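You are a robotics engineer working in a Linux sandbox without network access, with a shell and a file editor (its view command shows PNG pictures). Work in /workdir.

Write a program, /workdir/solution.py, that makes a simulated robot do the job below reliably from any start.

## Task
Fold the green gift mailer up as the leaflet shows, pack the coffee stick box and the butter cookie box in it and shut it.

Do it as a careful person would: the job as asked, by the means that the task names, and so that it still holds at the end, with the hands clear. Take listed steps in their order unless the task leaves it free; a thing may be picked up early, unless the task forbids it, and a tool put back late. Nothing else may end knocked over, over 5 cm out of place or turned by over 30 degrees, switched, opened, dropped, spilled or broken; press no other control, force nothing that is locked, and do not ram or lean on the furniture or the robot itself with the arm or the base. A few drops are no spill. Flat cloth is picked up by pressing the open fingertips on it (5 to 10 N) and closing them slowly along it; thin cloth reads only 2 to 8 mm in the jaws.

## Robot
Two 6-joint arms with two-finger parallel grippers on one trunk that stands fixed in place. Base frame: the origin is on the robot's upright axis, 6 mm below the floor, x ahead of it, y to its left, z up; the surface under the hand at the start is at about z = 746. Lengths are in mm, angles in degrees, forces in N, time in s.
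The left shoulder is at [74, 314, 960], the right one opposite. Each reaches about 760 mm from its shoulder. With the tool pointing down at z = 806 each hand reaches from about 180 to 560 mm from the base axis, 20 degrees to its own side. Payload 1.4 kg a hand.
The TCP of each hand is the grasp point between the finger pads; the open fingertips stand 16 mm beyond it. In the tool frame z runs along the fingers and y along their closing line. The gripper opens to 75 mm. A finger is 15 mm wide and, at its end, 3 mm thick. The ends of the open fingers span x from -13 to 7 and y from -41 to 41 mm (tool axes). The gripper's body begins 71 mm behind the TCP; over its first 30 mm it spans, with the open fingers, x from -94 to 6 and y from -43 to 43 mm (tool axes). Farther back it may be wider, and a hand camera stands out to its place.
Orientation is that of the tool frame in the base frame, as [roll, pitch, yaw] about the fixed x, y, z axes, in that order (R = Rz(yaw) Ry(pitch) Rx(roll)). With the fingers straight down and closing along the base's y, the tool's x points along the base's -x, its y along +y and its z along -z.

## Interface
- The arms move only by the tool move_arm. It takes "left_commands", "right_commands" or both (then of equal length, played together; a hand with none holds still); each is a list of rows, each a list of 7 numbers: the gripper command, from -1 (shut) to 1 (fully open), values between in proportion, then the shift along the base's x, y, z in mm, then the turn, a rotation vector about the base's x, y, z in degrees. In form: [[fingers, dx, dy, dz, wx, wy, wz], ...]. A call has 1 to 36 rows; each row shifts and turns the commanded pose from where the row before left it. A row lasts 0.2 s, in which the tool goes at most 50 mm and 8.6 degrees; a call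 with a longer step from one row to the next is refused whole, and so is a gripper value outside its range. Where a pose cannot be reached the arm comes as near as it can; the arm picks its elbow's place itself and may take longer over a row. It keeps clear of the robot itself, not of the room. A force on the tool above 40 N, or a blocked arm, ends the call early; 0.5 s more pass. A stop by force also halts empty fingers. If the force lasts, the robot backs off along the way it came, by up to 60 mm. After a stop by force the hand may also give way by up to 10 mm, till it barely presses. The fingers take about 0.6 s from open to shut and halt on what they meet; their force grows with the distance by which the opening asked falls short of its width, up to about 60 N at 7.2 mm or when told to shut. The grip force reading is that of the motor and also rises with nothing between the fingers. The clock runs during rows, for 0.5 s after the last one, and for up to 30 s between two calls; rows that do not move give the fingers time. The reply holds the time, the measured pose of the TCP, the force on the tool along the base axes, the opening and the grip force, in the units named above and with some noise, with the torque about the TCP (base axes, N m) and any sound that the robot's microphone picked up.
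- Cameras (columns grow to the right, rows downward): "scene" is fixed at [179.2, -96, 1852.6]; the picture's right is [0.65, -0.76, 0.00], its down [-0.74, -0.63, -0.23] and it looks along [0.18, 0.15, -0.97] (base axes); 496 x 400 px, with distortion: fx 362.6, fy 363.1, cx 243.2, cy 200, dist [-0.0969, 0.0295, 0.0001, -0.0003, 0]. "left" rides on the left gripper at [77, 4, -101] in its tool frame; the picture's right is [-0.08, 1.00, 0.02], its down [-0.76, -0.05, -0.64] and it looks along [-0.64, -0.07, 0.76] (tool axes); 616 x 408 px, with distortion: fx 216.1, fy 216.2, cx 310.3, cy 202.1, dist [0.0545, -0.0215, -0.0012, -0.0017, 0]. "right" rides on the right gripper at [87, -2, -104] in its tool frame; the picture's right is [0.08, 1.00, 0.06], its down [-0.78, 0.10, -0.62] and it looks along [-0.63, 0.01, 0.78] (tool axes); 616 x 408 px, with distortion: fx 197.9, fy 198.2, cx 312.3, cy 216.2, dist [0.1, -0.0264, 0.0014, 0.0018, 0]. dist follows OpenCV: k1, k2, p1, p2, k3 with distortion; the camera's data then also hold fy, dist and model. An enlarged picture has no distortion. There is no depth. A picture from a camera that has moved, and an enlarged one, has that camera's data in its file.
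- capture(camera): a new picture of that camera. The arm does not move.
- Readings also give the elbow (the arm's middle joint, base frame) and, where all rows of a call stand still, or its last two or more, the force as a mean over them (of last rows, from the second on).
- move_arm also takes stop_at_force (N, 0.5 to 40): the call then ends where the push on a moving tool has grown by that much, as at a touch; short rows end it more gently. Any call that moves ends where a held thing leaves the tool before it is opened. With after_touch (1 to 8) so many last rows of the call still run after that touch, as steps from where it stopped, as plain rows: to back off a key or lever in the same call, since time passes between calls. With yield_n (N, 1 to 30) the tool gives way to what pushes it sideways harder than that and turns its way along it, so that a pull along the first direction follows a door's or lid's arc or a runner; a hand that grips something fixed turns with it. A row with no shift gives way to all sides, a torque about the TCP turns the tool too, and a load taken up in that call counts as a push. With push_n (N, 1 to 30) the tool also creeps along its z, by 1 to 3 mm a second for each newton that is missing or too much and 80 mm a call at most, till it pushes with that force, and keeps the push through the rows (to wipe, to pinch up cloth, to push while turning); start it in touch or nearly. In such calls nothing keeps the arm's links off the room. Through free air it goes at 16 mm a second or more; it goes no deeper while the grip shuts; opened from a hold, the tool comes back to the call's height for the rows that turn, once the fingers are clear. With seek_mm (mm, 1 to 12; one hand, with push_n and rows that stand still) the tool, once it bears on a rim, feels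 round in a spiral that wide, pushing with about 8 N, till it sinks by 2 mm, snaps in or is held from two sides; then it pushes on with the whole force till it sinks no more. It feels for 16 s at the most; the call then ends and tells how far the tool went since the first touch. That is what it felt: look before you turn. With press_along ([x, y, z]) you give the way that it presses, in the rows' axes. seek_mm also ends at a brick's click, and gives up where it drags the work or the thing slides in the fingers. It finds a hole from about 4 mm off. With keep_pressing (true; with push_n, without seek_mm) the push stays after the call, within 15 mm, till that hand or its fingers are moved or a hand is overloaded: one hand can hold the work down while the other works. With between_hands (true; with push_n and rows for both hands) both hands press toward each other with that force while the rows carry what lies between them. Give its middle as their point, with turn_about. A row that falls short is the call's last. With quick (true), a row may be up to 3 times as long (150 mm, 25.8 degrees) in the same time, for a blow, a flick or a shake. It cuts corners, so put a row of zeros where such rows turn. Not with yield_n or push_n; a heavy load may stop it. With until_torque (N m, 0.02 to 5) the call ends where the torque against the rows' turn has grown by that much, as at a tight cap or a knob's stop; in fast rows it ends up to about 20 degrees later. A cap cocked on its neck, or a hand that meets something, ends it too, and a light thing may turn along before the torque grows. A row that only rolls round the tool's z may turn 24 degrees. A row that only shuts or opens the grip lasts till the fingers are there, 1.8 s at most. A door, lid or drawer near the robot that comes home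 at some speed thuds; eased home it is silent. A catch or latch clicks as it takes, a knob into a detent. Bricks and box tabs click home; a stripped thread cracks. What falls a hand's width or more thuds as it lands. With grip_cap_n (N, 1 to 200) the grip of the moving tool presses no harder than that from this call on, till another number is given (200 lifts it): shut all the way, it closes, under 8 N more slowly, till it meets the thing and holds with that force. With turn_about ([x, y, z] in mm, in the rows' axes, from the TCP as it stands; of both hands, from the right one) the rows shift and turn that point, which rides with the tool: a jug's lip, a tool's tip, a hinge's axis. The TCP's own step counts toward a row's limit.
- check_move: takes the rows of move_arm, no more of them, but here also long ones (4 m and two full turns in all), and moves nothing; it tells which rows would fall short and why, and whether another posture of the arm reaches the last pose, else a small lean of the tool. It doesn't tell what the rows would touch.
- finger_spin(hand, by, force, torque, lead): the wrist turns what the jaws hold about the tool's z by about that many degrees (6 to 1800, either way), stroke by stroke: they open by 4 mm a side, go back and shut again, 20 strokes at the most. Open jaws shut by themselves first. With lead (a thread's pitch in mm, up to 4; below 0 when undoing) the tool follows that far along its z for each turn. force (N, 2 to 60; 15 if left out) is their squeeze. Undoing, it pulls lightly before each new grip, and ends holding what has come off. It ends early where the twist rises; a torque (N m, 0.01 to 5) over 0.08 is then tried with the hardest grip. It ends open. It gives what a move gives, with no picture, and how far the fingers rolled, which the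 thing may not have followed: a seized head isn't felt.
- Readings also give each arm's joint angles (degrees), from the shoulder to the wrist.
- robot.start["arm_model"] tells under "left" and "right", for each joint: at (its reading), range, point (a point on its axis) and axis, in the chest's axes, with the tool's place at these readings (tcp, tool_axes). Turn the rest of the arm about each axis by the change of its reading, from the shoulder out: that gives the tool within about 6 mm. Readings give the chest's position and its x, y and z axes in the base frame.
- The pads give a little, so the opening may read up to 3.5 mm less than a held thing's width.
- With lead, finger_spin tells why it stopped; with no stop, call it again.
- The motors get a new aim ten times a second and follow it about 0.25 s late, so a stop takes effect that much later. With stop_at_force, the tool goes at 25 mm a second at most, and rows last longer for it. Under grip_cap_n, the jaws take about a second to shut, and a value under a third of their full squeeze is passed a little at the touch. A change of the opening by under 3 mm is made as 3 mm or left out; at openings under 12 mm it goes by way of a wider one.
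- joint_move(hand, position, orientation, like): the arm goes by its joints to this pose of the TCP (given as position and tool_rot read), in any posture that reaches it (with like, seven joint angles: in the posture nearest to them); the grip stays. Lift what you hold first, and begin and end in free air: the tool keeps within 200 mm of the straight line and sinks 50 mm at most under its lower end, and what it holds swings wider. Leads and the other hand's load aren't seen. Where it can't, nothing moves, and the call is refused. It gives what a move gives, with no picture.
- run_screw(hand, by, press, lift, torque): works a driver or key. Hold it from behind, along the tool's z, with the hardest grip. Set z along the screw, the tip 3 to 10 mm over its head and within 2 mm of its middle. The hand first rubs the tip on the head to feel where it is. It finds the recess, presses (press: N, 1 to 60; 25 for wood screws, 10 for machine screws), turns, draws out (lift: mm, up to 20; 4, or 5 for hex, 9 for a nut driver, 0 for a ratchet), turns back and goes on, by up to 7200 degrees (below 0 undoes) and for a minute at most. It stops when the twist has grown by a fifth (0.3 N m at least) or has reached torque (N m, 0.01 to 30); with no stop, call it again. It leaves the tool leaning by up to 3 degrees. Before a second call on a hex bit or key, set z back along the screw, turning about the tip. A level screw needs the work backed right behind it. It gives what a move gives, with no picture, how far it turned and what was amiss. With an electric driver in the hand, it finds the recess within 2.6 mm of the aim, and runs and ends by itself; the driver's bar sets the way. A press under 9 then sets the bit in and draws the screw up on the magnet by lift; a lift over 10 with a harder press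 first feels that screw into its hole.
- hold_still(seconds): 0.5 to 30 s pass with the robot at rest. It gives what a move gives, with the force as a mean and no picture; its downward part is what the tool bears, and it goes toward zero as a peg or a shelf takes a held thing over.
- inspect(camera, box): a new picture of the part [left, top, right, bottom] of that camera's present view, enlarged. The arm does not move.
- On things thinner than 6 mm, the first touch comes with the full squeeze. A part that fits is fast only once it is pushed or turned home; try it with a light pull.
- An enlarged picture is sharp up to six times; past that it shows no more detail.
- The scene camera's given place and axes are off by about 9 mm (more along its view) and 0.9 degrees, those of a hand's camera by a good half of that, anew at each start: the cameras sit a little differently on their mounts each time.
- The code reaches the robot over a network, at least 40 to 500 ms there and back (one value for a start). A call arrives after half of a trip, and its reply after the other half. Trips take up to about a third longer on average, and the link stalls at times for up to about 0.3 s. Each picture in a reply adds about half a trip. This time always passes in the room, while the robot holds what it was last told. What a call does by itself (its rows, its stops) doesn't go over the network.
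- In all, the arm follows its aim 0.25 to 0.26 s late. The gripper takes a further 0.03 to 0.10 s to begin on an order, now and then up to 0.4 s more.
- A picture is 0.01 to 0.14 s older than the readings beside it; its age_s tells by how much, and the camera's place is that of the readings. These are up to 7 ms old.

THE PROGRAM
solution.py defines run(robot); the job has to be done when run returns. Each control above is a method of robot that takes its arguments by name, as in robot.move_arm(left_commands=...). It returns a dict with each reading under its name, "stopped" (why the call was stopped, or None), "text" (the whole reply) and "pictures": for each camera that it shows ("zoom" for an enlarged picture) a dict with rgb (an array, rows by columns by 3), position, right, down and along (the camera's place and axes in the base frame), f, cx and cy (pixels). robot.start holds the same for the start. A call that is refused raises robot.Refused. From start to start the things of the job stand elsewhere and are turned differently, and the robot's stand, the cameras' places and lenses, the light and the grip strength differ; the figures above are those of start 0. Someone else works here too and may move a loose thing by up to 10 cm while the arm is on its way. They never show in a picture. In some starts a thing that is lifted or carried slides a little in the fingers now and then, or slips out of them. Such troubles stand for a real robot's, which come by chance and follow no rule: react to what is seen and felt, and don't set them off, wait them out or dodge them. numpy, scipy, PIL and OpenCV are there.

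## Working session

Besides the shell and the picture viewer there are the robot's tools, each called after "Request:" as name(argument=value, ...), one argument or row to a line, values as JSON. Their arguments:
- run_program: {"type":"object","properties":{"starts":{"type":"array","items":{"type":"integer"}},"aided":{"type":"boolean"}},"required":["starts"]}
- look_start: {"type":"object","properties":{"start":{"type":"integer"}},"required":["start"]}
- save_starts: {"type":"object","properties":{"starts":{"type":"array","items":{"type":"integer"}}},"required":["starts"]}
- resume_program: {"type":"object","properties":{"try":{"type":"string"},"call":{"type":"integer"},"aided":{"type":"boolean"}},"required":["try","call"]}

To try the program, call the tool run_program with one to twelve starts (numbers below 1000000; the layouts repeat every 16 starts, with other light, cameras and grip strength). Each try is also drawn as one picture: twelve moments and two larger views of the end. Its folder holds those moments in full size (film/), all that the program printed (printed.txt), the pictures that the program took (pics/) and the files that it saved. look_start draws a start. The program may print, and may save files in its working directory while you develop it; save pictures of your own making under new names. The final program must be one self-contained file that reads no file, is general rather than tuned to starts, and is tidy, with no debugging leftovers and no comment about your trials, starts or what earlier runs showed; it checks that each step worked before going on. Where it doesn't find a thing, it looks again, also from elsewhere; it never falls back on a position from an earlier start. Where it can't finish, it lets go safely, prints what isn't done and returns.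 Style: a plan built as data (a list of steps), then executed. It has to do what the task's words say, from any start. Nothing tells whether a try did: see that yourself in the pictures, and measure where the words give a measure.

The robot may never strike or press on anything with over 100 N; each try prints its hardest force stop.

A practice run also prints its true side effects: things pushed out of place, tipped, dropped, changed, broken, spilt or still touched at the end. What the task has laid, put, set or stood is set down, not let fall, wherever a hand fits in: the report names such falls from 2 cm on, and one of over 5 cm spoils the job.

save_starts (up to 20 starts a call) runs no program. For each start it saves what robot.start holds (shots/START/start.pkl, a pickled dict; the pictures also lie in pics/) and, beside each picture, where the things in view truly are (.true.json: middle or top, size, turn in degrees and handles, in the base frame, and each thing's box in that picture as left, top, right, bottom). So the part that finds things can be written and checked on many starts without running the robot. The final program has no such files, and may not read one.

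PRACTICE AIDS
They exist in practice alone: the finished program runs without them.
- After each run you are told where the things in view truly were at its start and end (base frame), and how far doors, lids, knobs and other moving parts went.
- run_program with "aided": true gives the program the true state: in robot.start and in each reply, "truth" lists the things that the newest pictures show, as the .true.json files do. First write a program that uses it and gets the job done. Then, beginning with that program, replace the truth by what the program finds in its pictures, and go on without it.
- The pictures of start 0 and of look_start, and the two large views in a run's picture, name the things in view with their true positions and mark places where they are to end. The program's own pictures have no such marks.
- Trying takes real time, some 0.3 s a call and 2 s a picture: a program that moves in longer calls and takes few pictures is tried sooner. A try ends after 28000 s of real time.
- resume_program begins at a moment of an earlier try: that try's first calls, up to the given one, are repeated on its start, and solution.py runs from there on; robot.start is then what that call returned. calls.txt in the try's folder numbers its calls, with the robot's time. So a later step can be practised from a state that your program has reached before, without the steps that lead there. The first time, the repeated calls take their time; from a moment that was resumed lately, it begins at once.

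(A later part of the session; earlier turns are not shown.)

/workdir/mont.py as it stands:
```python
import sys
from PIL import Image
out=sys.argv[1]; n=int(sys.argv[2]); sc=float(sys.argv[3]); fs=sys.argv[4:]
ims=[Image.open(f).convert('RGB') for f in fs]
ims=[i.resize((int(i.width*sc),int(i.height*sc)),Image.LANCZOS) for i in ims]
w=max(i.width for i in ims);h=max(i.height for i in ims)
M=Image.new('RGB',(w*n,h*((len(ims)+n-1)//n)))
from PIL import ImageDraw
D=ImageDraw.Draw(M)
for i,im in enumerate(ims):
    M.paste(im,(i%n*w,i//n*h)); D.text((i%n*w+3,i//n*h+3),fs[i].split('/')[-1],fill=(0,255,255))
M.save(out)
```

```bash
cd /workdir && cat dev/arms.py dev/calib.py
```

```text
# ---------------------------------------------------------------- the arms

TIP = vec(0, 0, 16)
WIDE = 75.0
EASY = vec(0, 30, 100, 45, 90, 0)


class Trouble(Exception):
    """A step did not work."""


def carried(R, offset):
    """Turns a twist in the axes R, about a point `offset` short of the tool, into the tool's own twist."""
    A = np.zeros((6, 6))
    A[:3, :3] = A[3:, 3:] = R
    A[:3, 3:] = np.radians(np.cross(R.T, offset)).T
    return A


def between(a, b, share):
    """The pose part way from a to b, with the fingertips on a straight line."""
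    R = turn(turn_of(b[:3, :3] @ a[:3, :3].T) * share) @ a[:3, :3]
    return pose(R, (1 - share) * apply(a, TIP) + share * apply(b, TIP) - R @ TIP)


def rows_needed(a, b, speed, spin=7.0):
    far = max(np.linalg.norm(b[:3, 3] - a[:3, 3]), np.linalg.norm(apply(b, TIP) - apply(a, TIP)))
    return max(1, math.ceil(far / speed - 1e-6), math.ceil(np.linalg.norm(twist_between(a, b)[3:]) / spin - 1e-6))


class Station:
    """Where a hand is to be: its pose, its opening (None keeps it) and the force with which a point of it pushes."""

    def __init__(self, T, gap=None, force=(0, 0, 0), point=TIP):
        self.T, self.gap = T, gap
        self.push = np.r_[force, cross(T[:3, :3] @ np.asarray(point, float), force)]

    def toward(self, goal, share):
        gap = self.gap if goal.gap is None else self.gap + (goal.gap - self.gap) * share
        station = Station(between(self.T, goal.T, share), gap)
        station.push = self.push + (goal.push - self.push) * share
        return station

    def rows_to(self, goal, speed):
        """The rows that it takes to the goal. The soft joints need some 6 mm of command for each newton."""
        return max(rows_needed(self.T, goal.T, speed), math.ceil(abs(self.toward(goal, 1).gap - self.gap) / 25),
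                   math.ceil(np.linalg.norm((goal.push - self.push)[:3] * vec(6, 6, 2.5)) / max(speed, 16) - 1e-6))


class Arm:
    """One arm. Its readings are corrected by a linear model of its errors, which is learnt from pictures."""
    SPREAD = np.r_[[2.0] * 6, [1.5] * 3, [0.7] * 3, [12.0] * 3, [1.5] * 3, 0.15, 0.15, 0.6, 1.2, [0.8] * 6]
    STIFFNESS = vec(80, 80, 80, 10, 10, 10) * 1000

    def __init__(self, start, side):
        self.side, self.chain = side, Chain(start, side)
        self.forget()
        self.update(start)
        self.eye = inv(self.reading) @ View(start["pictures"][side]).given
        self.sent, self.station, self.trim = self.reading, Station(self.reading, WIDE), np.zeros(6)

    @property
    def aim(self):
        return self.station.T

    def forget(self):
        self.certainty, self.evidence = np.diag(self.SPREAD ** -2), np.zeros(len(self.SPREAD))
        self.errors = np.zeros(len(self.SPREAD))

    def update(self, reply):
        def get(name):
            return reply[f"{self.side}_{name}"]

        self.reading = pose(Rot.from_euler("xyz", get("tool_rot"), degrees=True).as_matrix(), get("position"))
        self.q = np.array(get("joint angles"))[Chain.USED]
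        self.opening, self.force = get("opening"), np.array(get("contact_force"))

    def terms(self, q):
        """How the tool's pose changes with each error: joint zeros, hand, mount, sag and joint scales."""
        T, J = self.chain.jacobian(q)
        _, points, directions = self.chain.forward(q)
        weights = [((points[1] + points[2]) / 2, 12, 1), ((points[2] + points[3]) / 2, 9, 2), (points[3], 4, 2),
                   (apply(T, (-44, 0, -170)), 7, 4), (apply(T, (-40, 0, -90)), 7, 5)]
        load = [sum(directions[j] @ cross(p - points[j], -Z) * w for p, w, last in weights if last >= j) / 1000
                for j in range(6)]
        return np.hstack([J, carried(T[:3, :3], np.zeros(3)), carried(np.eye(3), T[:3, 3] - vec(400, 0, 750)),
                          (J * load)[:, 1:5], J * (q - EASY) / 100])

    def learn(self, seen, certainty, q, reading):
        """Takes in that the camera was seen at a pose, when the arm read as given."""
        tool = seen @ inv(self.eye)
        A = carried(np.eye(3), tool[:3, 3] - seen[:3, 3])
        doubt = 0.15 * A @ np.linalg.inv(certainty + 1e-4 * np.eye(6)) @ A.T + np.diag([0.16] * 3 + [0.01] * 3)
        terms = self.terms(q)
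        weighted = terms.T @ np.linalg.inv(doubt)
        self.certainty = self.certainty + weighted @ terms
        self.evidence = self.evidence + weighted @ twist_between(reading, tool)
        self.errors = np.linalg.solve(self.certainty, self.evidence)

    @property
    def tool(self):
        return nudged(self.reading, self.terms(self.q) @ self.errors)

    def order_for(self, station, q):
        """The pose to command so that the tool stands and pushes as the station says, and its joint angles."""
        q, _ = self.chain.solve(station.T, q)
        q, _ = self.chain.solve(nudged(station.T, -self.terms(q) @ self.errors), q)
        _, J = self.chain.jacobian(q)
        torque = np.degrees(J[:3]).T @ station.push[:3] + J[3:].T @ station.push[3:]
        bent = q + self.trim + np.degrees(torque / self.STIFFNESS)
        return self.chain.forward(np.clip(bent, self.chain.low, self.chain.high))[0], q

    def compliance(self):
        """How far the fingertips give way, in mm for each newton."""
        T, points, directions = self.chain.forward(self.q)
        J = np.cross(directions, apply(T, TIP) - points).T
        return (J / self.STIFFNESS) @ J.T

    def reaches(self, T, margin=3):
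        q, _ = self.chain.solve(T, EASY)
        q, miss = self.chain.solve(nudged(T, -self.terms(q) @ self.errors), q)
        return miss < 0.5 and (q > self.chain.low + margin).all() and (q < self.chain.high - margin).all()

    def pieces(self):
        """The arm and hand as convex pieces in the base frame."""
        _, points, directions = self.chain.forward(self.q)
        out = sign(self.side) * directions[4]
        wrist = points[4] - out * ((points[4] - points[3]) @ out)
        ball = np.array([unit((x, y, z)) for x in (-1, 0, 1) for y in (-1, 0, 1) for z in (-1, 0, 1) if x or y or z])
        tool = self.tool
        bend = points[2] + 60 * unit(cross(points[3] - points[2], cross(Z, points[3] - points[0])))
        links = [(points[0], points[1], 55), (points[1], points[2], 48), (points[2], bend, 48), (bend, points[3], 45),
                 (points[3], points[4], 42), (wrist, wrist + 65 * out, 38)]
        return ([np.vstack([a + r * ball, b + r * ball]) for a, b, r in links]
                + [apply(tool, piece) for piece in hand_pieces(self.opening)])


class Body:
    """Both arms and the cameras."""
    clicks = 0

    def __init__(self, robot):
        self.robot = robot
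        self.arms = {side: Arm(robot.start, side) for side in SIDES}
        self.scene = View(robot.start["pictures"]["scene"])
        self.clicks = 0

    def play(self, paths, most=None, **options):
        """Plays, for each hand named, a list of stations, one for each row."""
        count = max(len(path) for path in paths.values())
        most = most or (2 if any(station.push.any() for path in paths.values() for station in path) else 36)
        for first in range(0, count, most):
            call = {}
            for side, path in paths.items():
                arm, rows = self.arms[side], []
                q = arm.q
                for k in range(first, min(first + most, count)):
                    arm.station = path[min(k, len(path) - 1)]
                    order, q = arm.order_for(arm.station, q)
                    step = twist_between(arm.sent, order)
                    step /= max(1, np.linalg.norm(step[:3]) / 49, np.linalg.norm(step[3:]) / 8.4)
                    arm.sent = nudged(arm.sent, step)
                    rows.append([float(np.clip(2 * arm.station.gap / WIDE - 1, -1, 1)), *step.tolist()])
                call[f"{side}_commands"] = rows
            reply = self.robot.move_arm(**call, **options)
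            self.take(reply)
            short = [key for key in reply if "out of reach" in key]
            if reply["stopped"] or short:
                for side in paths:
                    arm = self.arms[side]
                    arm.sent, arm.station, arm.trim = arm.reading, Station(arm.tool, arm.station.gap), np.zeros(6)
                raise Trouble(f"a move ended early: {reply['stopped'] or short[0]}")

    def wait(self, seconds):
        self.take(self.robot.hold_still(seconds=seconds))

    def take(self, reply):
        self.reply = reply
        self.clicks += reply.get("heard", "").count("click")
        for arm in self.arms.values():
            arm.update(reply)

    def move(self, speed=20.0, squeeze=None, **ways):
        """Takes the hands named through their stations together, at up to `speed` mm a row."""
        paths = {side: [self.arms[side].station] for side in ways}
        for k in range(max(len(way) for way in ways.values())):
            goals = {side: way[min(k, len(way) - 1)] for side, way in ways.items()}
            count = max(paths[side][-1].rows_to(goal, speed) for side, goal in goals.items())
            for side, goal in goals.items():
                last = paths[side][-1]
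                paths[side] += [last.toward(goal, i / count) for i in range(1, count + 1)]
        self.play({side: path[1:] for side, path in paths.items()}, **({"grip_cap_n": squeeze} if squeeze else {}))

    def settle(self, *sides, within=0.8, tries=3):
        """Trims the commands of hands in free air till they stand where they are aimed."""
        for _ in range(tries):
            sides = [side for side in sides
                     if np.abs(apply(self.arms[side].tool, TIP) - apply(self.arms[side].aim, TIP)).max() > within]
            if not sides:
                return
            for side in sides:
                arm = self.arms[side]
                J = arm.chain.jacobian(arm.q)[1] * vec(1, 1, 1, 0.7, 0.7, 0.7)[:, None]
                off = twist_between(arm.tool, arm.aim) * vec(1, 1, 1, 0.7, 0.7, 0.7)
                step = np.linalg.solve(J.T @ J + 0.1 * np.eye(6), J.T @ off)
                arm.trim = np.clip(arm.trim + 0.85 * step, -2.5, 2.5)
            self.move(**{side: [self.arms[side].station] for side in sides})

    def hand_view(self, side):
        arm = self.arms[side]
        view = View(self.robot.capture(camera=side)["pictures"][side])
        view.place = arm.tool @ arm.eye
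        view.block([apply(arm.tool, piece) for piece in hand_pieces(arm.opening)], 4)
        view.block(self.arms[other(side)].pieces(), 5)
        return view

    def scene_view(self, points=None):
        """A picture from the scene camera, enlarged to show just these points if any are given."""
        if points is None:
            view = View(self.robot.capture(camera="scene")["pictures"]["scene"])
        else:
            pixels, size = self.scene.project(points), vec(*self.scene.rgb.shape[1::-1])
            low = np.clip(pixels.min(0), 0, size - 30)
            box = [*low.tolist(), *np.clip(pixels.max(0), low + 30, size).tolist()]
            view = View(self.robot.inspect(camera="scene", box=[round(v) for v in box])["pictures"]["zoom"])
        view.place = self.scene.place
        for arm in self.arms.values():
            view.block(arm.pieces(), 4)
        return view


def other(side):
    return SIDES[side == "left"]


def sign(side):
    return 1 if side == "left" else -1


def tip_at(point, z=-Z, x=-X, tip=TIP):
    """The tool's pose with its fingers along z, its camera toward x and the given point of the hand at `point`."""
    R = axes(z, x)
    return pose(R, np.asarray(point, float) - R @ np.asarray(tip, float))


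# ---------------------------------------------------------------- finding the blank and calibrating on it

TABLE_GUESS = 744.0


def from_above(view, image, height, low, high, cell):
    """An image of the view laid onto a level plane (rows along x, columns along y), and where that is valid."""
    x, y = np.meshgrid(np.arange(low[0], high[0], cell), np.arange(low[1], high[1], cell), indexing="ij")
    pixels = view.project(np.stack([x, y, np.full(x.shape, height)], -1))
    return sample(image, pixels), view.inside(pixels) & (sample(view.blocked, pixels, cv2.INTER_NEAREST) == 0)


def search_blank(view, height):
    """The pose at which the flat blank best covers the green in a picture, and how well (1 at best)."""
    cell, low, radius = 5.0, vec(-100, -800), 62
    colours, valid = from_above(view, view.smooth, height, low, (1100, 800), cell)
    green = (np.where(greenness(colours) > GREEN, 1, -1) * valid).astype(np.float32)
    best = (-np.inf, None)
    for yaw in range(-180, 180, 3):
        T = pose(turn(Z * yaw)) @ pose(p=(-60, 0, 0))
        shape = np.zeros((2 * radius + 1,) * 2, np.uint8)
        for panel in PANELS.values():
            corners = (apply(T, panel.outline)[:, 1::-1] / cell + radius) * 16
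            cv2.fillConvexPoly(shape, np.round(corners).astype(np.int32), 1, shift=4)
        template = 2.0 * shape - cv2.dilate(shape, np.ones((9, 9), np.uint8))
        _, score, _, (column, row) = cv2.minMaxLoc(cv2.matchTemplate(green, template.astype(np.float32), cv2.TM_CCORR))
        if score / np.abs(template).sum() > best[0]:
            best = (score / np.abs(template).sum(), pose(p=(*(low + cell * vec(row + radius, column + radius)), height)) @ T)
    return best[1], best[0]


def find_fingertip(view, tip, root):
    """The pixel of the dark finger's end near `tip`; `root` is a pixel farther up that finger."""
    length = np.linalg.norm(tip - root)
    ahead = (tip - root) / length
    across = vec(-ahead[1], ahead[0])
    a, b = np.meshgrid(np.arange(-1.2 * length, 0.9 * length, 0.5), np.arange(-length, length, 0.5), indexing="ij")
    light = sample(view.smooth, tip + a[..., None] * ahead + b[..., None] * across)[..., 1]
    dark = light < (np.percentile(light, 3) + np.median(light)) / 2
    count, labels, stats, _ = cv2.connectedComponentsWithStats(dark.astype(np.uint8))
    if count < 2:
        return None
    finger = labels == 1 + stats[1:, cv2.CC_STAT_AREA].argmax()
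    end = a[finger].max()
    if end > 0.8 * length or not finger[0].any():
        return None
    return tip + end * ahead + b[finger & (a > end - 0.1 * length)].mean() * across


def seen_tips(opening):
    return np.array([(5.6, s * (opening / 2 + 1.1), 15.6) for s in (1, -1)])


def place_eye(body, side):
    """Finds the hand camera's place on the hand from where it sees the open fingertips. Tells whether it did."""
    arm = body.arms[side]
    tips = seen_tips(arm.opening)
    whole = View(body.robot.start["pictures"][side])
    whole.place = arm.eye
    pixels = whole.project(tips)
    box = [round(v) for v in (*(pixels.min(0) - 28), *(pixels.max(0) + 28))]
    view = View(body.robot.inspect(camera=side, box=box)["pictures"]["zoom"])
    view.place = arm.eye
    found = [find_fingertip(view, a, b) for a, b in zip(view.project(tips), view.project(tips - 22 * Z))]
    if any(pixel is None for pixel in found):
        return None
    rays = view.rays(found) @ arm.eye[:3, :3].T
    flat = [np.eye(3) - np.outer(unit(ray), unit(ray)) for ray in rays]
    place = np.linalg.solve(sum(flat), sum(F @ tip for F, tip in zip(flat, tips)))
    if np.linalg.norm(flat[0] @ (tips[0] - place)) > 1.2 or np.linalg.norm(place - arm.eye[:3, 3]) > 15:
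        return None
    return place


def parked(side):
    return tip_at((250, sign(side) * 480, 930))


def find_blank(body):
    """The flat blank's pose. The scene camera's place is corrected to agree with it."""
    place, score = search_blank(body.scene_view(), TABLE_GUESS)
    view = body.scene_view(apply(place, np.vstack([panel.outline for panel in PANELS.values()])))
    given = view.place
    fit_camera(view, frames(place, {}), [60, 60, 30, 0.01, 0.01, 4])
    place = given @ inv(view.place) @ place
    place = pose(turn(Z * heading(place)), place[:3, 3])
    view.place = given
    share, _ = fit_camera(view, frames(place, {}), [30, 30, 30, 2, 2, 2], (5, 3, 3))
    body.scene.place = view.place
    say('blank', place[:3, 3], heading(place), score, share)
    return place


def heading(T):
    return math.degrees(math.atan2(T[1, 0], T[0, 0]))


def looking_poses(arm, place, count):
    """Poses over the blank, with the camera toward it, that differ as much as possible in what they tell."""
    rng, poses = np.random.default_rng(1), []
    outline = apply(place, np.vstack([panel.points[panel.cut] for panel in PANELS.values()]))
    for _ in range(1500):
        point = apply(place, (rng.uniform(-110, 130), sign(arm.side) * rng.uniform(-40, 170), rng.uniform(75, 130)))
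        R = turn((rng.uniform(-45, 45), rng.uniform(-40, 35), 0)) @ turn(Z * rng.uniform(-150, 150))
        T = tip_at(point, R @ -Z, R @ -X)
        q = apply(inv(T @ arm.eye), outline)
        shown = (np.abs(q[:, 0]) < 1.2 * q[:, 2]) & (q[:, 1] > -0.85 * q[:, 2]) & (q[:, 1] < 0.3 * q[:, 2])
        lowest = apply(T, np.vstack(hand_pieces(WIDE) + [arm.eye[None, :3, 3]]))[:, 2].min() - place[2, 3]
        if shown.mean() > 0.55 and lowest > 45:
            q, miss = arm.chain.solve(T, EASY)
            if miss < 0.5 and (q > arm.chain.low + 8).all() and (q < arm.chain.high - 8).all() and q[2] > 40:
                poses.append((T, q, arm.terms(q) * vec(2, 2, 2, 8, 8, 8)[:, None]))
        if len(poses) == 70:
            break
    chosen, certainty = [], np.diag(arm.SPREAD ** -2)
    for _ in range(min(count, len(poses))):
        T, q, A = poses.pop(int(np.argmax([np.linalg.slogdet(certainty + A.T @ A)[1] for _, _, A in poses])))
        chosen.append((T, q))
        certainty = certainty + A.T @ A
    route, q = [], arm.q
    while chosen:
        T, q = chosen.pop(int(np.argmin([np.linalg.norm(to - q) for _, to in chosen])))
        route.append(T)
    return route


def swing(body, floor, **goals):
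    """Takes hands to poses far off by turning their joints evenly, the fingertips no lower than `floor`."""
    ways = {}
    for side, station in goals.items():
        arm = body.arms[side]
        goal, gap = station.T, arm.station.toward(station, 1).gap
        first, (last, miss) = arm.chain.solve(arm.aim, arm.q)[0], arm.chain.solve(goal, EASY)
        if miss > 3:
            raise Trouble(f"the {side} hand cannot reach its place")
        ways[side] = (arm, first, last, goal, gap)
    count = max(rows_needed(arm.aim, goal, 45) for arm, _, _, goal, _ in ways.values())
    while True:
        paths = {}
        for side, (arm, first, last, goal, gap) in ways.items():
            poses = [arm.chain.forward(first + (last - first) * k / count)[0] for k in range(1, count)]
            lowest = min(floor, apply(arm.aim, TIP)[2], apply(goal, TIP)[2])
            paths[side] = [arm.aim] + [pose(p=Z * max(0, lowest - apply(T, TIP)[2])) @ T for T in poses] + [goal]
        if count > 90 or all(rows_needed(a, b, 46, 7.8) == 1 for path in paths.values() for a, b in zip(path, path[1:])):
            break
        count += 1 + count // 8
    body.play({side: [Station(T, ways[side][4]) for T in path[1:]] for side, path in paths.items()})


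def calibrate(body, side, place):
    """Learns one arm's errors from its camera's pictures of the flat blank."""
    arm, sights, eyes = body.arms[side], [], []
    arm.forget()
    for T in looking_poses(arm, place, 11):
        swing(body, place[2, 3] + 75, **{side: Station(T, WIDE)})
        body.move(**{side: [Station(T)]})
        view = body.hand_view(side)
        before = view.place
        share, certainty = fit_camera(view, frames(place, {}), [15, 15, 15, 4, 4, 4], (40, 30, 30, 20, 12, 8, 5, 3, 3))
        say(side, round(share, 2), twist_between(before @ inv(arm.eye), view.place @ inv(arm.eye)), twist_between(arm.sent, arm.reading))
        if share > 0.3:
            sights.append((view.place, certainty, arm.q, arm.reading))
            arm.learn(*sights[-1])
        view.place = arm.eye
        around = view.project(seen_tips(arm.opening))[:, None] + [(u, v) for u in (-16, 0, 16) for v in (-18, -10)] 
        beside = view.project(seen_tips(arm.opening))[:, None] + [(-20, 5), (20, 5)]
        light = sample(view.smooth, np.concatenate([around, beside], 1))[..., 1]
        if len(eyes) < 3 and (light.min(1) > np.maximum(0.75 * light.max(1), 55)).all():
            eyes += [eye for eye in [place_eye(body, side)] if eye is not None]
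    say('eyes', np.array(eyes) - arm.eye[:3, 3])
    arm.eye[:3, 3] = np.median(eyes, 0)
    arm.forget()
    for sight in sights:
        arm.learn(*sight)
    swing(body, place[2, 3] + 75, **{side: Station(parked(side), WIDE)})
```

```bash
cd /workdir && cat dev/fold.py
```

```text
# ---------------------------------------------------------------- working on the mailer

CORNER = vec(6, 0, 16)
PRESS, HOLD = 15.0, 18.0


def bearing(degrees):
    return vec(cos(degrees), sin(degrees), 0)


def attitude(camera, lean=0.0, toward=X, tilt=0.0):
    """Tool axes: fingers down, the hand's top leaning toward its camera and then tilted toward another side."""
    return turn(cross(Z, toward) * tilt) @ turn(cross(Z, camera) * lean) @ axes(-Z, camera)


def finger(R, toward, gap, x=CORNER[0]):
    """The end of the finger that stands on the given side, in the tool frame."""
    return vec(x, np.sign(R[:, 1] @ toward) * (gap / 2 + 1.1), TIP[2])


class Hinge:
    """Polar places about a crease: `out` points along the panel at no angle, `up` the way that it folds."""

    def __init__(self, origin, out, up):
        self.origin, self.out, self.up = np.asarray(origin, float), out, up

    def along(self, angle):
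        return cos(angle) * self.out + sin(angle) * self.up

    def ahead(self, angle):
        return self.along(angle + 90)

    def point(self, angle, radius, behind=HALF):
        return self.origin + radius * self.along(angle) - behind * self.ahead(angle)

    def angle_of(self, point):
        return math.degrees(math.atan2((point - self.origin) @ self.up, (point - self.origin) @ self.out))


class Job:
    """The robot at the mailer. Places and forces are given in the mailer's frame."""

    def __init__(self, body, place):
        self.body, self.place, self.angles = body, place, dict.fromkeys(CREASES, 0.0)
        self.holding, self.pinched = {}, {}

    def at(self, point, R, gap=None, force=(0, 0, 0), tip=CORNER):
        T = self.place @ pose(R, np.asarray(point, float) - R @ tip)
        return Station(T, gap, self.place[:3, :3] @ np.asarray(force, float), tip)

    def tip(self, side, tip=CORNER):
        return apply(inv(self.place) @ self.body.arms[side].tool, tip)

    def move(self, side, stations, speed=20.0, **options):
        self.body.move(speed, **options, **{side: stations})

    def reach(self, side, station, height):
        """Takes a free hand over the given height to above a station, and then down to it."""
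        arm, level = self.body.arms[side], self.place[2, 3] + height

        def raised(T, gap):
            return Station(pose(p=Z * max(0, level - apply(T, TIP)[2])) @ T, gap)

        if apply(arm.aim, TIP)[2] < level - 1:
            self.move(side, [raised(arm.aim, None)], 30)
        arm.trim = np.zeros(6)
        swing(self.body, level, **{side: raised(station.T, station.gap)})
        self.move(side, [station], 25)
        self.body.settle(side)

    def aside(self, side, height=100):
        self.reach(side, self.at((-40, sign(side) * 230, 130), attitude(-X, 10, sign(side) * Y, 10)), height)

    def hold(self, side, point, height, R=None):
        """Presses the mailer onto the table, the hand tilted out of the other one's way."""
        point, R = vec(*point, HALF)[:3], attitude(-X, 0, sign(side) * Y, 36) if R is None else R
        self.reach(side, self.at(point + 7 * Z, R, 0, tip=TIP), height)
        self.holding = {side: self.at(point - 2 * Z, R, 0, -HOLD * Z, TIP)}
        self.move(side, [self.at(point - 2 * Z, R, tip=TIP), self.holding[side]], 5)

    def push(self, side, station, speed):
        """Moves a hand that pushes on the mailer. If the other one holds it down, that one leans against the push."""
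        held = self.holding.get(other(side))
        brace = {other(side): [Station(held.T, None, held.push[:3] - vec(0.6, 0.6, 0) * station.push[:3])]} if held else {}
        self.body.move(speed, **{side: [station]}, **brace)

    def let_go(self, side, gap=None, rise=30):
        self.holding.pop(side, None)
        T = self.body.arms[side].tool
        self.move(side, [Station(T)])
        self.move(side, [Station(T, gap), Station(T @ pose(p=-Z * rise))], 12)

    def follow(self, side, path, speed=9.0, more=0.5):
        """Pushes along a path of (point, axes, opening, tip, way, expected force), harder where the hand lags."""
        arm = self.body.arms[side]
        for point, R, gap, tip, way, force in path:
            for _ in range(3):
                self.push(side, self.at(point, R, gap, max(force + more, 0) * way, tip), speed)
                push = self.place[:3, :3] @ way
                lag = (point - self.tip(side, tip)) @ way
                say('  fol', point, self.tip(side, tip) - point, force + more, arm.opening)
                more = float(np.clip(more + 0.7 * lag / (push @ arm.compliance() @ push), -3, 4))
                if lag < 6 or more == 4:
                    break
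        return more

    def pry(self, side, hinge, length, rest, camera, lean, tilt, height):
        """Lifts a panel with one hand: one finger presses beside the crease, the other takes the cut edge along."""
        span = length * cos(rest) + HALF * sin(rest)
        gap = min(WIDE, span + 20)
        heel = hinge.origin + (span + 3.4 - gap) * hinge.out + HALF * Z

        def station(angle, rise, press=0.0, share=0.0, asked=gap, width=gap):
            R = attitude(camera, lean, -hinge.out, angle)
            tip = finger(R, -hinge.out, width)
            return Station(self.at(heel + rise * Z, R, tip=tip).T, asked, -press * Z, tip * vec(1, 1 - 2 * share, 1))

        self.reach(side, station(-4.5, 8), height)
        self.move(side, [station(-4.5, 0), station(-3.5, -1, PRESS, 0.25)], 4)
        self.move(side, [station(-3.5, -1, PRESS, 0.15, span - 6, gap - 5)] * 2, squeeze=10)
        self.body.wait(0.5)
        say('  caught', self.body.arms[side].opening - span)
        self.body.play({side: [station(a, -1, PRESS, -0.1, span - 6, gap - 5 - a / 10) for a in np.linspace(1, tilt, 9)]}, 36)
        self.move(side, [station(tilt, -1, 5), station(tilt, 0), station(tilt - 10, 15)])

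    def fold_over(self, side, hinge, length, rest, camera, lean, tilt, most, wait, height):
        """Gets the shut fingers behind a raised edge and folds its panel nearly flat, so that it springs back upright."""
        R = attitude(camera, lean, hinge.out, tilt)
        tip = finger(R, -hinge.out, 2.2)

        def place(angle, back=0.0):
            point = hinge.point(angle, length) + back * hinge.out - 15 * hinge.along(max(angle, 79.5 - tilt))
            return vec(*point[:2], max(point[2], 2))

        self.reach(side, self.at(place(rest, 9 + 15 * sin(10 + tilt)), R, 0, tip=tip), height)
        self.follow(side, [(place(a), R, 0, tip, hinge.ahead(a), most * (a - rest) / (165 - rest))
                           for a in np.linspace(rest, 165, 11)])
        self.push(side, self.at(place(170), R, force=-(most + 2) * Z, tip=tip), 9)
        self.body.wait(wait)
        peek(self, 'over', (side,), update=False)
        self.move(side, [self.at(place(165), R, tip=tip)])
        self.move(side, [self.at(place(a), R, tip=tip) for a in (145, 125, 105, 85, 70)], 12)

    def pinch(self, side, panel, grip, height, approach=45):
        """Takes a panel by its faces. `grip` is the tool's pose on the flat blank."""
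        T = frames(self.place, self.angles)[panel] @ grip
        self.reach(side, Station(T @ pose(p=-approach * Z), 30), height)
        self.move(side, [Station(T, 30)], 15)
        self.body.settle(side)
        self.move(side, [Station(T, 0)] * 3, squeeze=60)
        self.body.wait(0.5)
        self.pinched[side] = (panel, grip)
        say('   pinched', self.body.arms[side].opening)

    def pinching(self, side, angles, press=0.0, on=(0, 0)):
        """The station of a pinching hand for these angles, as it presses a point of the floor onto the table."""
        panel, grip = self.pinched[side]
        T = frames(self.place, angles)[panel] @ grip
        return Station(T, 0, -press * Z, apply(inv(T) @ self.place, (*on, 0)))

    def bend(self, side, goals, press, on):
        """Takes the pinched panel along as creases turn to their goals."""
        count = max(math.ceil(sum(abs(goal - self.angles[name]) for name, goal in goals.items()) / 6), 1)
        path = [self.pinching(side, {n: a + (goals.get(n, a) - a) * k / count for n, a in self.angles.items()}, press, on)
                for k in range(count + 1)]
        self.move(side, path[:1])
        self.body.play({side: path[1:]}, 36)
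        self.angles.update(goals)

    def fold_front_ear(self, side):
        """Rolls the hand with a pinched front ear, so far that the ear springs back to a right angle."""
        s, ear = sign(side), f"{side} front ear"
        wall, arm = self.angles["front"], self.body.arms[side]

        def possible(grip, angle):
            return arm.reaches(frames(self.place, {"front": 84, ear: angle})[ear] @ grip)

        grips = [tip_at((-54 - 28, s * (85 + 38), 0), X, way * Y) for way in (-s, s)]
        grip = grips[0] if possible(grips[0], self.angles[ear]) else grips[1]
        most = max(angle for angle in range(42, 163, 4) if possible(grip, angle))
        self.pinch(side, ear, grip, 80)
        self.bend(side, {"front": 80}, 8, (-50, s * 55))
        self.bend(side, {ear: most}, 8, (-50, s * 55))
        self.body.wait(3)
        peek(self, 'ear', (side, 'scene'), update=False)
        self.bend(side, {ear: 0.58 * most}, 8, (-50, s * 55))
        self.bend(side, {"front": min(wall, 88)}, 4, (-50, s * 55))
        self.let_go(side, 30, 55)

    def raise_back(self, last):
        """Raises the back wall hand over hand by its standing ears. The hand `last` is left holding it."""
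        for k, (side, lean, goal) in enumerate(((last, 5, 27), (other(last), 7, 60), (last, 11, 87))):
            s, ear, lean = sign(side), f"{side} back ear", lean - self.angles["back"]
            self.pinch(side, ear, tip_at((54 + 28, s * (85 + 30), 0), vec(sin(lean), -s * cos(lean), 0), -X, (-3, 0, 5)), 90)
            self.bend(side, {ear: 90}, 6, (45, s * 70))
            if k:
                self.let_go(other(side), 30, 60)
            self.bend(side, {"back": goal}, 8, (45, s * 70))
            peek(self, 'back')

    def roll_side(self, side):
        """Curls a side flap up and over the ears with one finger, and pinches the double wall till its tabs are in."""
        s = sign(side)
        outer = Hinge((-15, s * 88, 0), s * Y, Z)

        def step(wall, curl, tilt, gap, overlap=17):
            whole = wall + curl
            crease = outer.point(wall, 63.2, 0) + 6.9 * outer.along(wall + curl / 2)
            point = crease + 60 * outer.along(whole) - 2.5 * outer.ahead(whole) - overlap * outer.along(max(whole, 79.5 - tilt))
            R = attitude(-X, 24, s * Y, tilt)
            way = outer.ahead(min(whole, 180))
            return vec(*point[:2], max(point[2], 2)), R, gap, finger(R, -s * Y, gap), way, whole / 80

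        holder, on = other(side), (20, -s * 50)
        rocked = about(apply(self.place, (0, -s * 89.5, -HALF)), self.place[:3, 0], s * 6.5) @ self.pinching(holder, self.angles).T
        self.move(holder, [self.pinching(holder, self.angles), Station(rocked)], 10)
        point, R, _, tip = step(7, 8, 40, 0)[:4]
        self.reach(side, self.at(point + 25 * s * Y, R, 0, tip=tip), 90)
        more = self.follow(side, [step(7, 8, 40, 0)])
        peek(self, 'rocked', (side, 'scene'), update=False)
        self.move(holder, [self.pinching(holder, self.angles), self.pinching(holder, self.angles, 10, on)], 10)
        path = [step(7 + 73 * k, 8 + 67 * k, 40, np.interp(k, (0.3, 0.6), (0, 74)), 17 + 5 * min(3 * k, 1))
                for k in np.linspace(0.1, 1, 8)]
        path += [step(*row) for row in ((85, 80, 40, 66, 21), (90, 80, 35, 51, 20), (90, 92, 25, 50, 19), (90, 105, 15, 49, 18),
                                        (90, 120, 5, 46, 17), (90, 135, 0, 40, 16), (90, 150, 0, 32, 15))]
        self.follow(side, path, 12, more)
        peek(self, 'down', (side, 'scene'), update=False)

    def seat(self, side):
        """Squeezes the double wall, and lets the fingers slide down it till they have drawn its tabs into their slots."""
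        s, arm = sign(side), self.body.arms[side]

        def pinch(width, tilt, squeeze, press):
            R = attitude(-X, 21, s * Y, tilt)
            self.move(side, [self.at((-10, s * 90.6, 18), R, 0, -press * Z, finger(R, s * Y, width))] * 2, 6, squeeze=squeeze)
            say(width, tilt, squeeze, press, arm.opening, self.tip(side))

        self.body.clicks = 0
        for tilt in (4, 8, 10, 10):
            pinch(20, tilt, 60, 2)
            if arm.opening < 11:
                break
        for squeeze, press in ((60, 2), (15, 8), (15, 16), (11, 18), (20, 20)):
            if self.body.clicks < 2:
                pinch(10, 0, squeeze, press)
        pinch(10, 0, 60, 4)
        self.angles.update({f"{side} {name}": 90.0 for name in ("outer", "top", "inner")})
        self.pinched[side] = ("floor", inv(self.place) @ arm.aim)

    def hinge(self, name, x=0.0, y=0.0):
        """The crease of a panel as it now lies, at the place along it that the flat blank has at x or y."""
        panel = PANELS[name]
        T = frames(np.eye(4), self.angles)[panel.parent]
        return Hinge(apply(T, panel.pivot + (x, y, 0)), T[:3, :3] @ cross(Z, panel.axis), T[:3, 2])

    def hold_lid(self, side):
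        s = sign(side)
        self.pinch(side, "lid", tip_at((165, s * 58, 0), (-1, -s, 0), X), 130, 95)
        self.bend(side, {}, 5, (54, s * 50))

    def fold_wing(self, side, most):
        """Swings a wing of the upright lid round with one finger, pinches it toward the lid and lets it spring back."""
        s, wing = sign(side), self.hinge(f"{side} wing", x=170)
        R, rest = attitude(-s * Y, -45), self.angles[f"{side} wing"]

        def step(angle):
            gap = float(np.interp(angle, (120, 145), (50, 31)))
            return wing.point(angle, 37, 2.5), R, gap, finger(R, -X, gap), wing.ahead(angle), min((angle - rest) / 12, 2.6)

        point, _, gap, tip = step(rest - 22)[:4]
        self.reach(side, self.at((point[0], s * 155, point[2]), R, gap, tip=tip), 110)
        self.move(side, [self.at(point, R, tip=tip)])
        self.follow(side, [step(angle) for angle in np.linspace(rest, 145, 2 + int((145 - rest) / 20))], 12)
        gap = 3 + 37 * sin(most)
        self.move(side, [self.at(wing.point(180, 37 * -cos(most), -2.6), R, gap, tip=finger(R, X, gap))] * 3, 8)
        peek(self, 'swung', (side, 'scene'), update=False)
        self.move(side, [self.at(step(angle)[0], R, 50, tip=tip) for angle in (120, 90, 60)]
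                  + [self.at((25, s * 155, point[2]), R, tip=tip)], 15)

    def fold_tuck(self, side):
        s, tuck = sign(side), self.hinge("tuck", y=sign(side) * 10)
        R, rest = attitude(s * Y, 45), self.angles["tuck"]
        tip = finger(R, -X, 0)

        def place(angle):
            return tuck.point(angle, 56, 2.5) - 16 * tuck.along(max(angle, 12))

        self.reach(side, self.at(place(rest - 18), R, 0, tip=tip), 240)
        self.follow(side, [(place(a), R, 0, tip, tuck.ahead(a), min((a - rest) / 8, 4)) for a in np.linspace(rest, 105, 8)], 12)
        peek(self, 'tuck', (side, 'scene'), update=False)
        self.move(side, [self.at(place(a), R, tip=tip) for a in (100, 75, 50, 25)], 12)

    def hold_tuck(self, side):
        s = sign(side)
        self.pinch(side, "tuck", tip_at((245, s * 30, 0), (-cos(15), -s * sin(15), 0), s * Y), 240, 55)
        self.bend(side, {}, 6, (54, s * 10))

    def shut_lid(self, side):
        """One finger draws the lid down by its tuck flap and steers that in; the other finger then presses the lid home."""
        s, gap = sign(side), 56

        def spot(panel, x, lid, tuck):
            return apply(frames(np.eye(4), {**self.angles, "lid": lid, "tuck": tuck})[panel], (x, s * 15, -2.5))

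        def draw(lid, tuck, tilt, force):
            R = attitude(s * Y, 35, -X, tilt)
            return spot("tuck", 221.4 + 33, lid, tuck), R, gap, finger(R, -X, gap), vec(sin(lid), 0, -cos(lid)), force

        def press(lid, tilt, width):
            R = attitude(s * Y, 35, -X, tilt)
            return spot("lid", 221.4 - 50, lid, 0), R, width, finger(R, X, width), vec(-cos(lid), 0, -sin(lid)), 3

        lid, tuck = self.angles["lid"], self.angles["tuck"]
        point, R, _, tip = draw(lid, tuck - 25, 5, 0)[:4]
        self.reach(side, self.at(point, R, gap, tip=tip), 230)
        self.follow(side, [draw(*row) for row in ((lid, tuck, 5, 0), (lid + 6, 75, 5, 2), (14, 88, 5, 3.5), (22, 95, 5, 4), (31, 100, 5, 4.5),
                                                  (40, 105, 5, 5), (48, 110, 5, 5), (54, 113, 8, 5))], 12)
        peek(self, 'entry', (side, other(side), 'scene'), update=False)
        self.follow(side, [draw(*row) for row in ((58, 113, 12, 5), (62, 113, 16, 5), (66, 112, 20, 5), (69, 110, 22, 5))], 12)
        peek(self, 'in', (side, other(side), 'scene'), update=False)
        self.follow(side, [press(*row) for row in ((70, 8, 56), (74, 0, 62), (80, -5, 70), (86, -8, 74), (91, -8, 74))], 12)
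        peek(self, 'down', (side, other(side), 'scene'), update=False)

    def pack(self, side, box, size, level):
        """Lays a box into the middle of the tray, with its underside at the given level."""
        arm, s = self.body.arms[side], sign(side)
        options = [(box @ grip, self.place @ pose(turn(Y * -14) @ turn(Z * yaw), (9, 0, level + 5 + size[2] / 2)) @ grip)
                   for lean in (10, 20, 0, 30, 40) for way in (1, -1) for yaw in (90, -90)
                   for R in [attitude(way * X, lean)] for grip in [pose(R, (6 - size[2] / 2) * Z - R @ CORNER)]]
        take, put = next((a, b) for a, b in options if all(arm.reaches(pose(p=Z * z) @ T, 6) for T in (a, b) for z in (0, 80)))
        gap = size[1] + 22
        self.reach(side, Station(take, gap), 80)
        self.move(side, [Station(take, 0)] * 3, squeeze=12)
        self.body.wait(0.5)
        say('box', arm.opening, size)
        self.reach(side, Station(pose(p=self.place[:3, :3] @ (-16, s * 200, 80 - level)) @ put), 60)
        self.move(side, [Station(pose(p=self.place[:3, :3] @ (-16, 0, 80 - level)) @ put)], 30)
        self.reach(side, Station(pose(p=6 * Z) @ put), 85)
        self.move(side, [Station(put, None, -2 * Z)], 4)
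        peek(self, 'put', (side, 'scene'), update=False)
        self.move(side, [Station(put, size[1] + 10), Station(put), Station(pose(p=self.place[:3, :3] @ (-16, 0, 80 - level)) @ put),
                         Station(pose(p=self.place[:3, :3] @ (-16, s * 230, 80 - level)) @ put)])
```

```bash
cd /workdir && cat dev/steps.py dev/devtools.py dev/e8.py mk.sh last.sh; ls runs | tail -8
```

```text
FRONT=Hinge((-54,-28,0),-X,Z)
def s_front_pry(job):
    job.aside('left')
    for k in range(3):
        if job.angles['front']>20: break
        job.pry('right',FRONT,62.6,job.angles['front'],-Y,25,35,45); peek(job,'pried',set={'front':job.angles['front']+13})
def s_front(job):
    job.aside('right')
    job.hold('left',(28,-20),40)
    job.fold_over('right',FRONT,62.6,job.angles['front'],-Y,35,10,7,1,60); job.let_go('right',rise=40); job.aside('right'); job.let_go('left'); job.aside('left')
    peek(job,'front',('scene','right'),set={'front':90})
def s_fear(job,side):
    n=f'{side} front ear'
    for k in range(3):
        if job.angles[n]>75: break
        assert job.angles['front']>70
        job.fold_front_ear(side); peek(job,'fear',('scene',side))
    job.aside(side)
def s_bear(job,side):
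    s=sign(side); n=f'{side} back ear'; ear=Hinge((76,s*85,0),s*Y,Z)
    for k in range(3):
        if job.angles[n]>12: break
        job.pry(side,ear,49.3,job.angles[n],-X,15,42,80); peek(job,'pried',(side,'scene'),set={n:20})
    job.aside(side)
    job.hold(other(side),(40,-25*s),80,attitude(-s*Y,30))
    job.fold_over(side,ear,49.3,job.angles[n],-X,12,20,3.5,3,80)
    job.let_go(side,rise=50); job.aside(side); job.let_go(other(side),rise=50); job.aside(other(side))
    peek(job,'bear',(side,'scene'),set={n:100})
def s_back(job,side):
    job.lift_back(side,5,45,92)
    peek(job,'lifted',update=False)
    job.bend(side,{'back':0.56*job.angles['back']-6},6,(45,sign(side)*70))
    job.let_go(side,30,50); peek(job,'back')
def s_side_pry(job,side):
    s=sign(side)
    job.pry(side,Hinge((0,s*151.2,0),s*Y,Z),67,0,-X,20,45,80); peek(job,'pried',(side,'scene'),set={f'{side} top':9,f'{side} inner':9})
    job.aside(side)
def s_wing(job,side):
    most=155; n=f'{side} wing'
    for k in range(2):
        job.fold_wing(side,most); peek(job,'wing',('scene',side),set={n:92})
        if job.angles[n]>85: break
        most=min(most+(91-job.angles[n])/.6,175)
def s_wings(job):
    job.hold_lid('right'); job.fold_tuck('left'); job.aside('left',230); peek(job,'tuck',('scene','left'),set={'tuck':56}); s_wing(job,'left')
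    job.hold_tuck('left'); job.let_go('right',30,100); s_wing(job,'right'); job.aside('right')
    job.let_go('left',30,55); job.aside('left',230); peek(job,'flaps',('scene','left','right'))
def s_shut(job):
    job.hold('right',(-10,-85,65.3),90); job.shut_lid('left')
    job.let_go('left',None,40); peek(job,'released',('scene','left','right'))

import pickle, time, base64, zlib, traceback
np.set_printoptions(precision=1,suppress=True,linewidth=200)
_OUT=None; DEV={'truth':{},'n':0,'log':[],'t0':time.time()}
def say(*a):
    global _OUT
    if _OUT is None: _OUT=open('out.txt','w')
    print(f"[{DEV['n']}]",*[round(x,2) if isinstance(x,float) else x for x in a],file=_OUT,flush=True)
STD=('position','tool_rot','contact_force','ft_torque','opening','gripper_force','joint angles','elbow','mean force','axes','z of','time','text','pictures','stopped','truth','taken','enlarged')
class Spy:
    def __init__(s,robot): s._r=robot; s.start=robot.start; s.Refused=robot.Refused
    def __getattr__(s,n):
        f=getattr(s._r,n)
        def g(**k):
            r=f(**k); DEV['n']+=1
            if n not in('inspect','capture'):
                ex={k:v for k,v in r.items() if not k.endswith(STD)}
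                if r['stopped'] or ex: say('NOTE',r['stopped'],ex)
            else:
                DEV['last']={t['name'].replace('green gift mailer','').strip():t for t in r.get('truth') or []}
                DEV['truth'].update(DEV['last']); DEV['pic']=list(r['pictures'].values())[0]
            return r
        return g
SHORT={'front wall':'front','back wall':'back','tuck flap':'tuck','lid':'lid'}
for _s in SIDES: SHORT.update({f'{_s} outer wall':f'{_s} outer',f'{_s} wall top':f'{_s} top',f'{_s} inner wall':f'{_s} inner',f'{_s} lid wing':f'{_s} wing',f'{_s} front ear':f'{_s} front ear',f'{_s} back ear':f'{_s} back ear'})
def brief(A): return ' '.join(f"{n.replace('left ','L').replace('right ','R').replace('front ear','fe').replace('back ear','be')}={A[n]:.0f}" for n in CREASES if n in A)
def true_angles(T): return {SHORT[n]:t['now'] for n,t in T.items() if n in SHORT}
def snap(body,place,tag,cams=('scene',),at=(20,0,30),half=190):
    DEV['truth']={}; vs=[]
    for c in cams:
        v=body.scene_view(apply(place,vec(*at)+half*0.75*np.array([(1,0,0),(-1,0,0),(0,1,0),(0,-1,0),(0,0,.8)]))) if c=='scene' else body.hand_view(c)
        cv2.imwrite(f"s_{DEV['n']:04d}_{tag}_{c[0]}.png",(255*(v.rgb/255)**0.7).astype('uint8')[...,::-1]); vs.append((c,DEV['pic'],v.place,np.packbits(v.blocked)))
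    T=DEV['truth']; m=T.get('',{})
    say('SNAP',tag,m.get('centre'),m.get('yaw'),m.get('tilt'),brief(true_angles(T)))
    DEV['log'].append(dict(tag=tag,views=vs,truth=T,place=place,n=DEV['n']))
def where(body,place,side):
    a=body.arms[side]; B=inv(place)
    say('  ',side,'tip',apply(B@a.tool,TIP),'aim',apply(B@a.aim,TIP),'F',B[:3,:3]@a.force,'open',a.opening,'q',a.q.round().astype(int))
def checkpoint(name,body,**more):
    r=body.robot; body.robot=None
    keep=(body.scene.rgb,body.scene.smooth); body.scene.rgb=body.scene.rgb*0; body.scene.smooth=None
    pics={k:{**p,'rgb':p['rgb']*0} for k,p in r.start['pictures'].items()}
    open(f'ck_{name}.pkl','wb').write(zlib.compress(pickle.dumps(plain(dict(body=body,pics=pics,**more)))))
    body.robot=r; body.scene.rgb,body.scene.smooth=keep
    say('CHECKPOINT',name,'call',DEV['n'],'time',body.reply['time'],'real',round(time.time()-DEV['t0']))
def plain(o):
    if isinstance(o,dict): return {k:plain(v) for k,v in o.items()}
    if type(o).__name__ in globals() and hasattr(o,'__dict__'): return {'__c':type(o).__name__,**plain(o.__dict__)}
    return o
def unplain(o):
    if isinstance(o,dict):
        d={k:unplain(v) for k,v in o.items() if k!='__c'}
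        if '__c' in o:
            x=object.__new__(globals()[o['__c']]); x.__dict__.update(d); return x
        return d
    return o
def restore(robot):
    d=unplain(pickle.loads(zlib.decompress(base64.b64decode(CK))))
    d['body'].robot=robot
    for a in d['body'].arms.values():
        if 'station' not in a.__dict__: a.station=Station(a.__dict__['aim'],a.__dict__['gap']); a.chain=Chain(ARM0,a.side) if 'ARM0' in globals() else a.chain
    if 'left_position' in robot.start: d['body'].take(robot.start)
    robot.start={**robot.start,'pictures':d['pics']}
    return d
def run(robot):
    try: main(Spy(robot))
    except Exception: say(traceback.format_exc())
    say('END real',round(time.time()-DEV['t0']))
    pickle.dump(DEV['log'],open('log.pkl','wb'))
def refit(body,place):
    v=body.scene_view(apply(place, np.vstack([panel.outline for panel in PANELS.values()]))); g=v.place
    fit_camera(v, frames(place, {}), [60, 60, .01, 0.01, 0.01, 4])
    return g@inv(v.place)@place

def true_place(T):
    m=T['']; P=pose(turn(Z*(m['yaw']+90)),m['centre'])
    A,B=[vec(0,0),vec(4,0)*0],[m['centre'][:2]]*2
    pl=frames(np.eye(4),true_angles(T))
    for n,t in T.items():
        if n in SHORT and all(a in true_angles(T) for a in ancestors(SHORT[n])) and ('outer' in n or n in('front wall','back wall') or 'top' in n or 'inner' in n):
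            A.append(apply(pl[SHORT[n]],PANELS[SHORT[n]].pivot)[:2]); B.append(t['pivot'][:2])
    A,B=np.array(A),np.array(B)
    if len(A)>3:
        a,b=A-A.mean(0),B-B.mean(0); h=math.degrees(math.atan2((a[:,0]*b[:,1]-a[:,1]*b[:,0]).sum(),(a*b).sum()))
        R=turn(Z*h); P=pose(R,(*(B.mean(0)-R[:2,:2]@A.mean(0)),m['centre'][2]))
    return P
def peek(job,tag,cams=("scene",),half=200,at=(20,0,30),update=True,set=None):
    snap(job.body,job.place,tag,cams,at,half); T=DEV['truth']
    if '' in T and update:
        P=true_place(T)
        if not hasattr(job,'corr'): job.corr=job.place@inv(P)
        P=job.corr@P; P[2,3]=job.place[2,3]; job.place=P
    job.angles.update(true_angles(T)); DEV['log'][-1].update(place=job.place,angles=dict(job.angles))
def resume(robot):
    d=restore(robot)
    if 'job' not in d:
        job=Job(d['body'],d['place']); peek(job,'start'); return job
    job=d['job']; job.body=d['body']; job.__dict__.setdefault('holding',{}); job.__dict__.setdefault('pinched',{}); job.angles={**dict.fromkeys(CREASES,0.),**job.angles}; return job
def keep(job,name):
    b=job.body; job.body=None; checkpoint(name,b,job=job); job.body=b
def main(robot):
    job=resume(robot); s_wings(job); keep(job,'wings'); s_shut(job); keep(job,'shut')
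#!/bin/bash
# mk.sh EXPERIMENT [checkpoint.pkl]
cd /workdir
{ for f in $(cat dev/ORDER); do cat dev/$f.py; done; cat dev/devtools.py dev/steps.py; if [ -n "$2" ]; then echo "CK='$(base64 -w0 $2)'"; else echo "CK=None"; fi; cat dev/$1.py; } > solution.py
python3 -m py_compile solution.py
#!/bin/bash
# last.sh [ncol scale glob] : print out.txt of the newest run and montage its snaps
cd /workdir; d=$(ls -d runs/* | tail -1); echo $d $(date +%T) $(tail -1 $d/calls.txt); cat $d/out.txt | sed -E 's/ [A-Za-z]+=-?0\b//g; s/ (front|back|[LR](fe|be|outer))=(88|89|90)\b//g; s/ [LR](top=81|inner=9[89])//g; s/  +/ /g; s/\[ /[/g' | cut -c1-230
[ -n "$1" ] && python3 mont.py pics/m.png $1 $2 $(ls $d/s_*${3}*.png)
036_start15
037_start15
038_start15
039_start15
040_start15
041_start15
042_start15
043_start15
```

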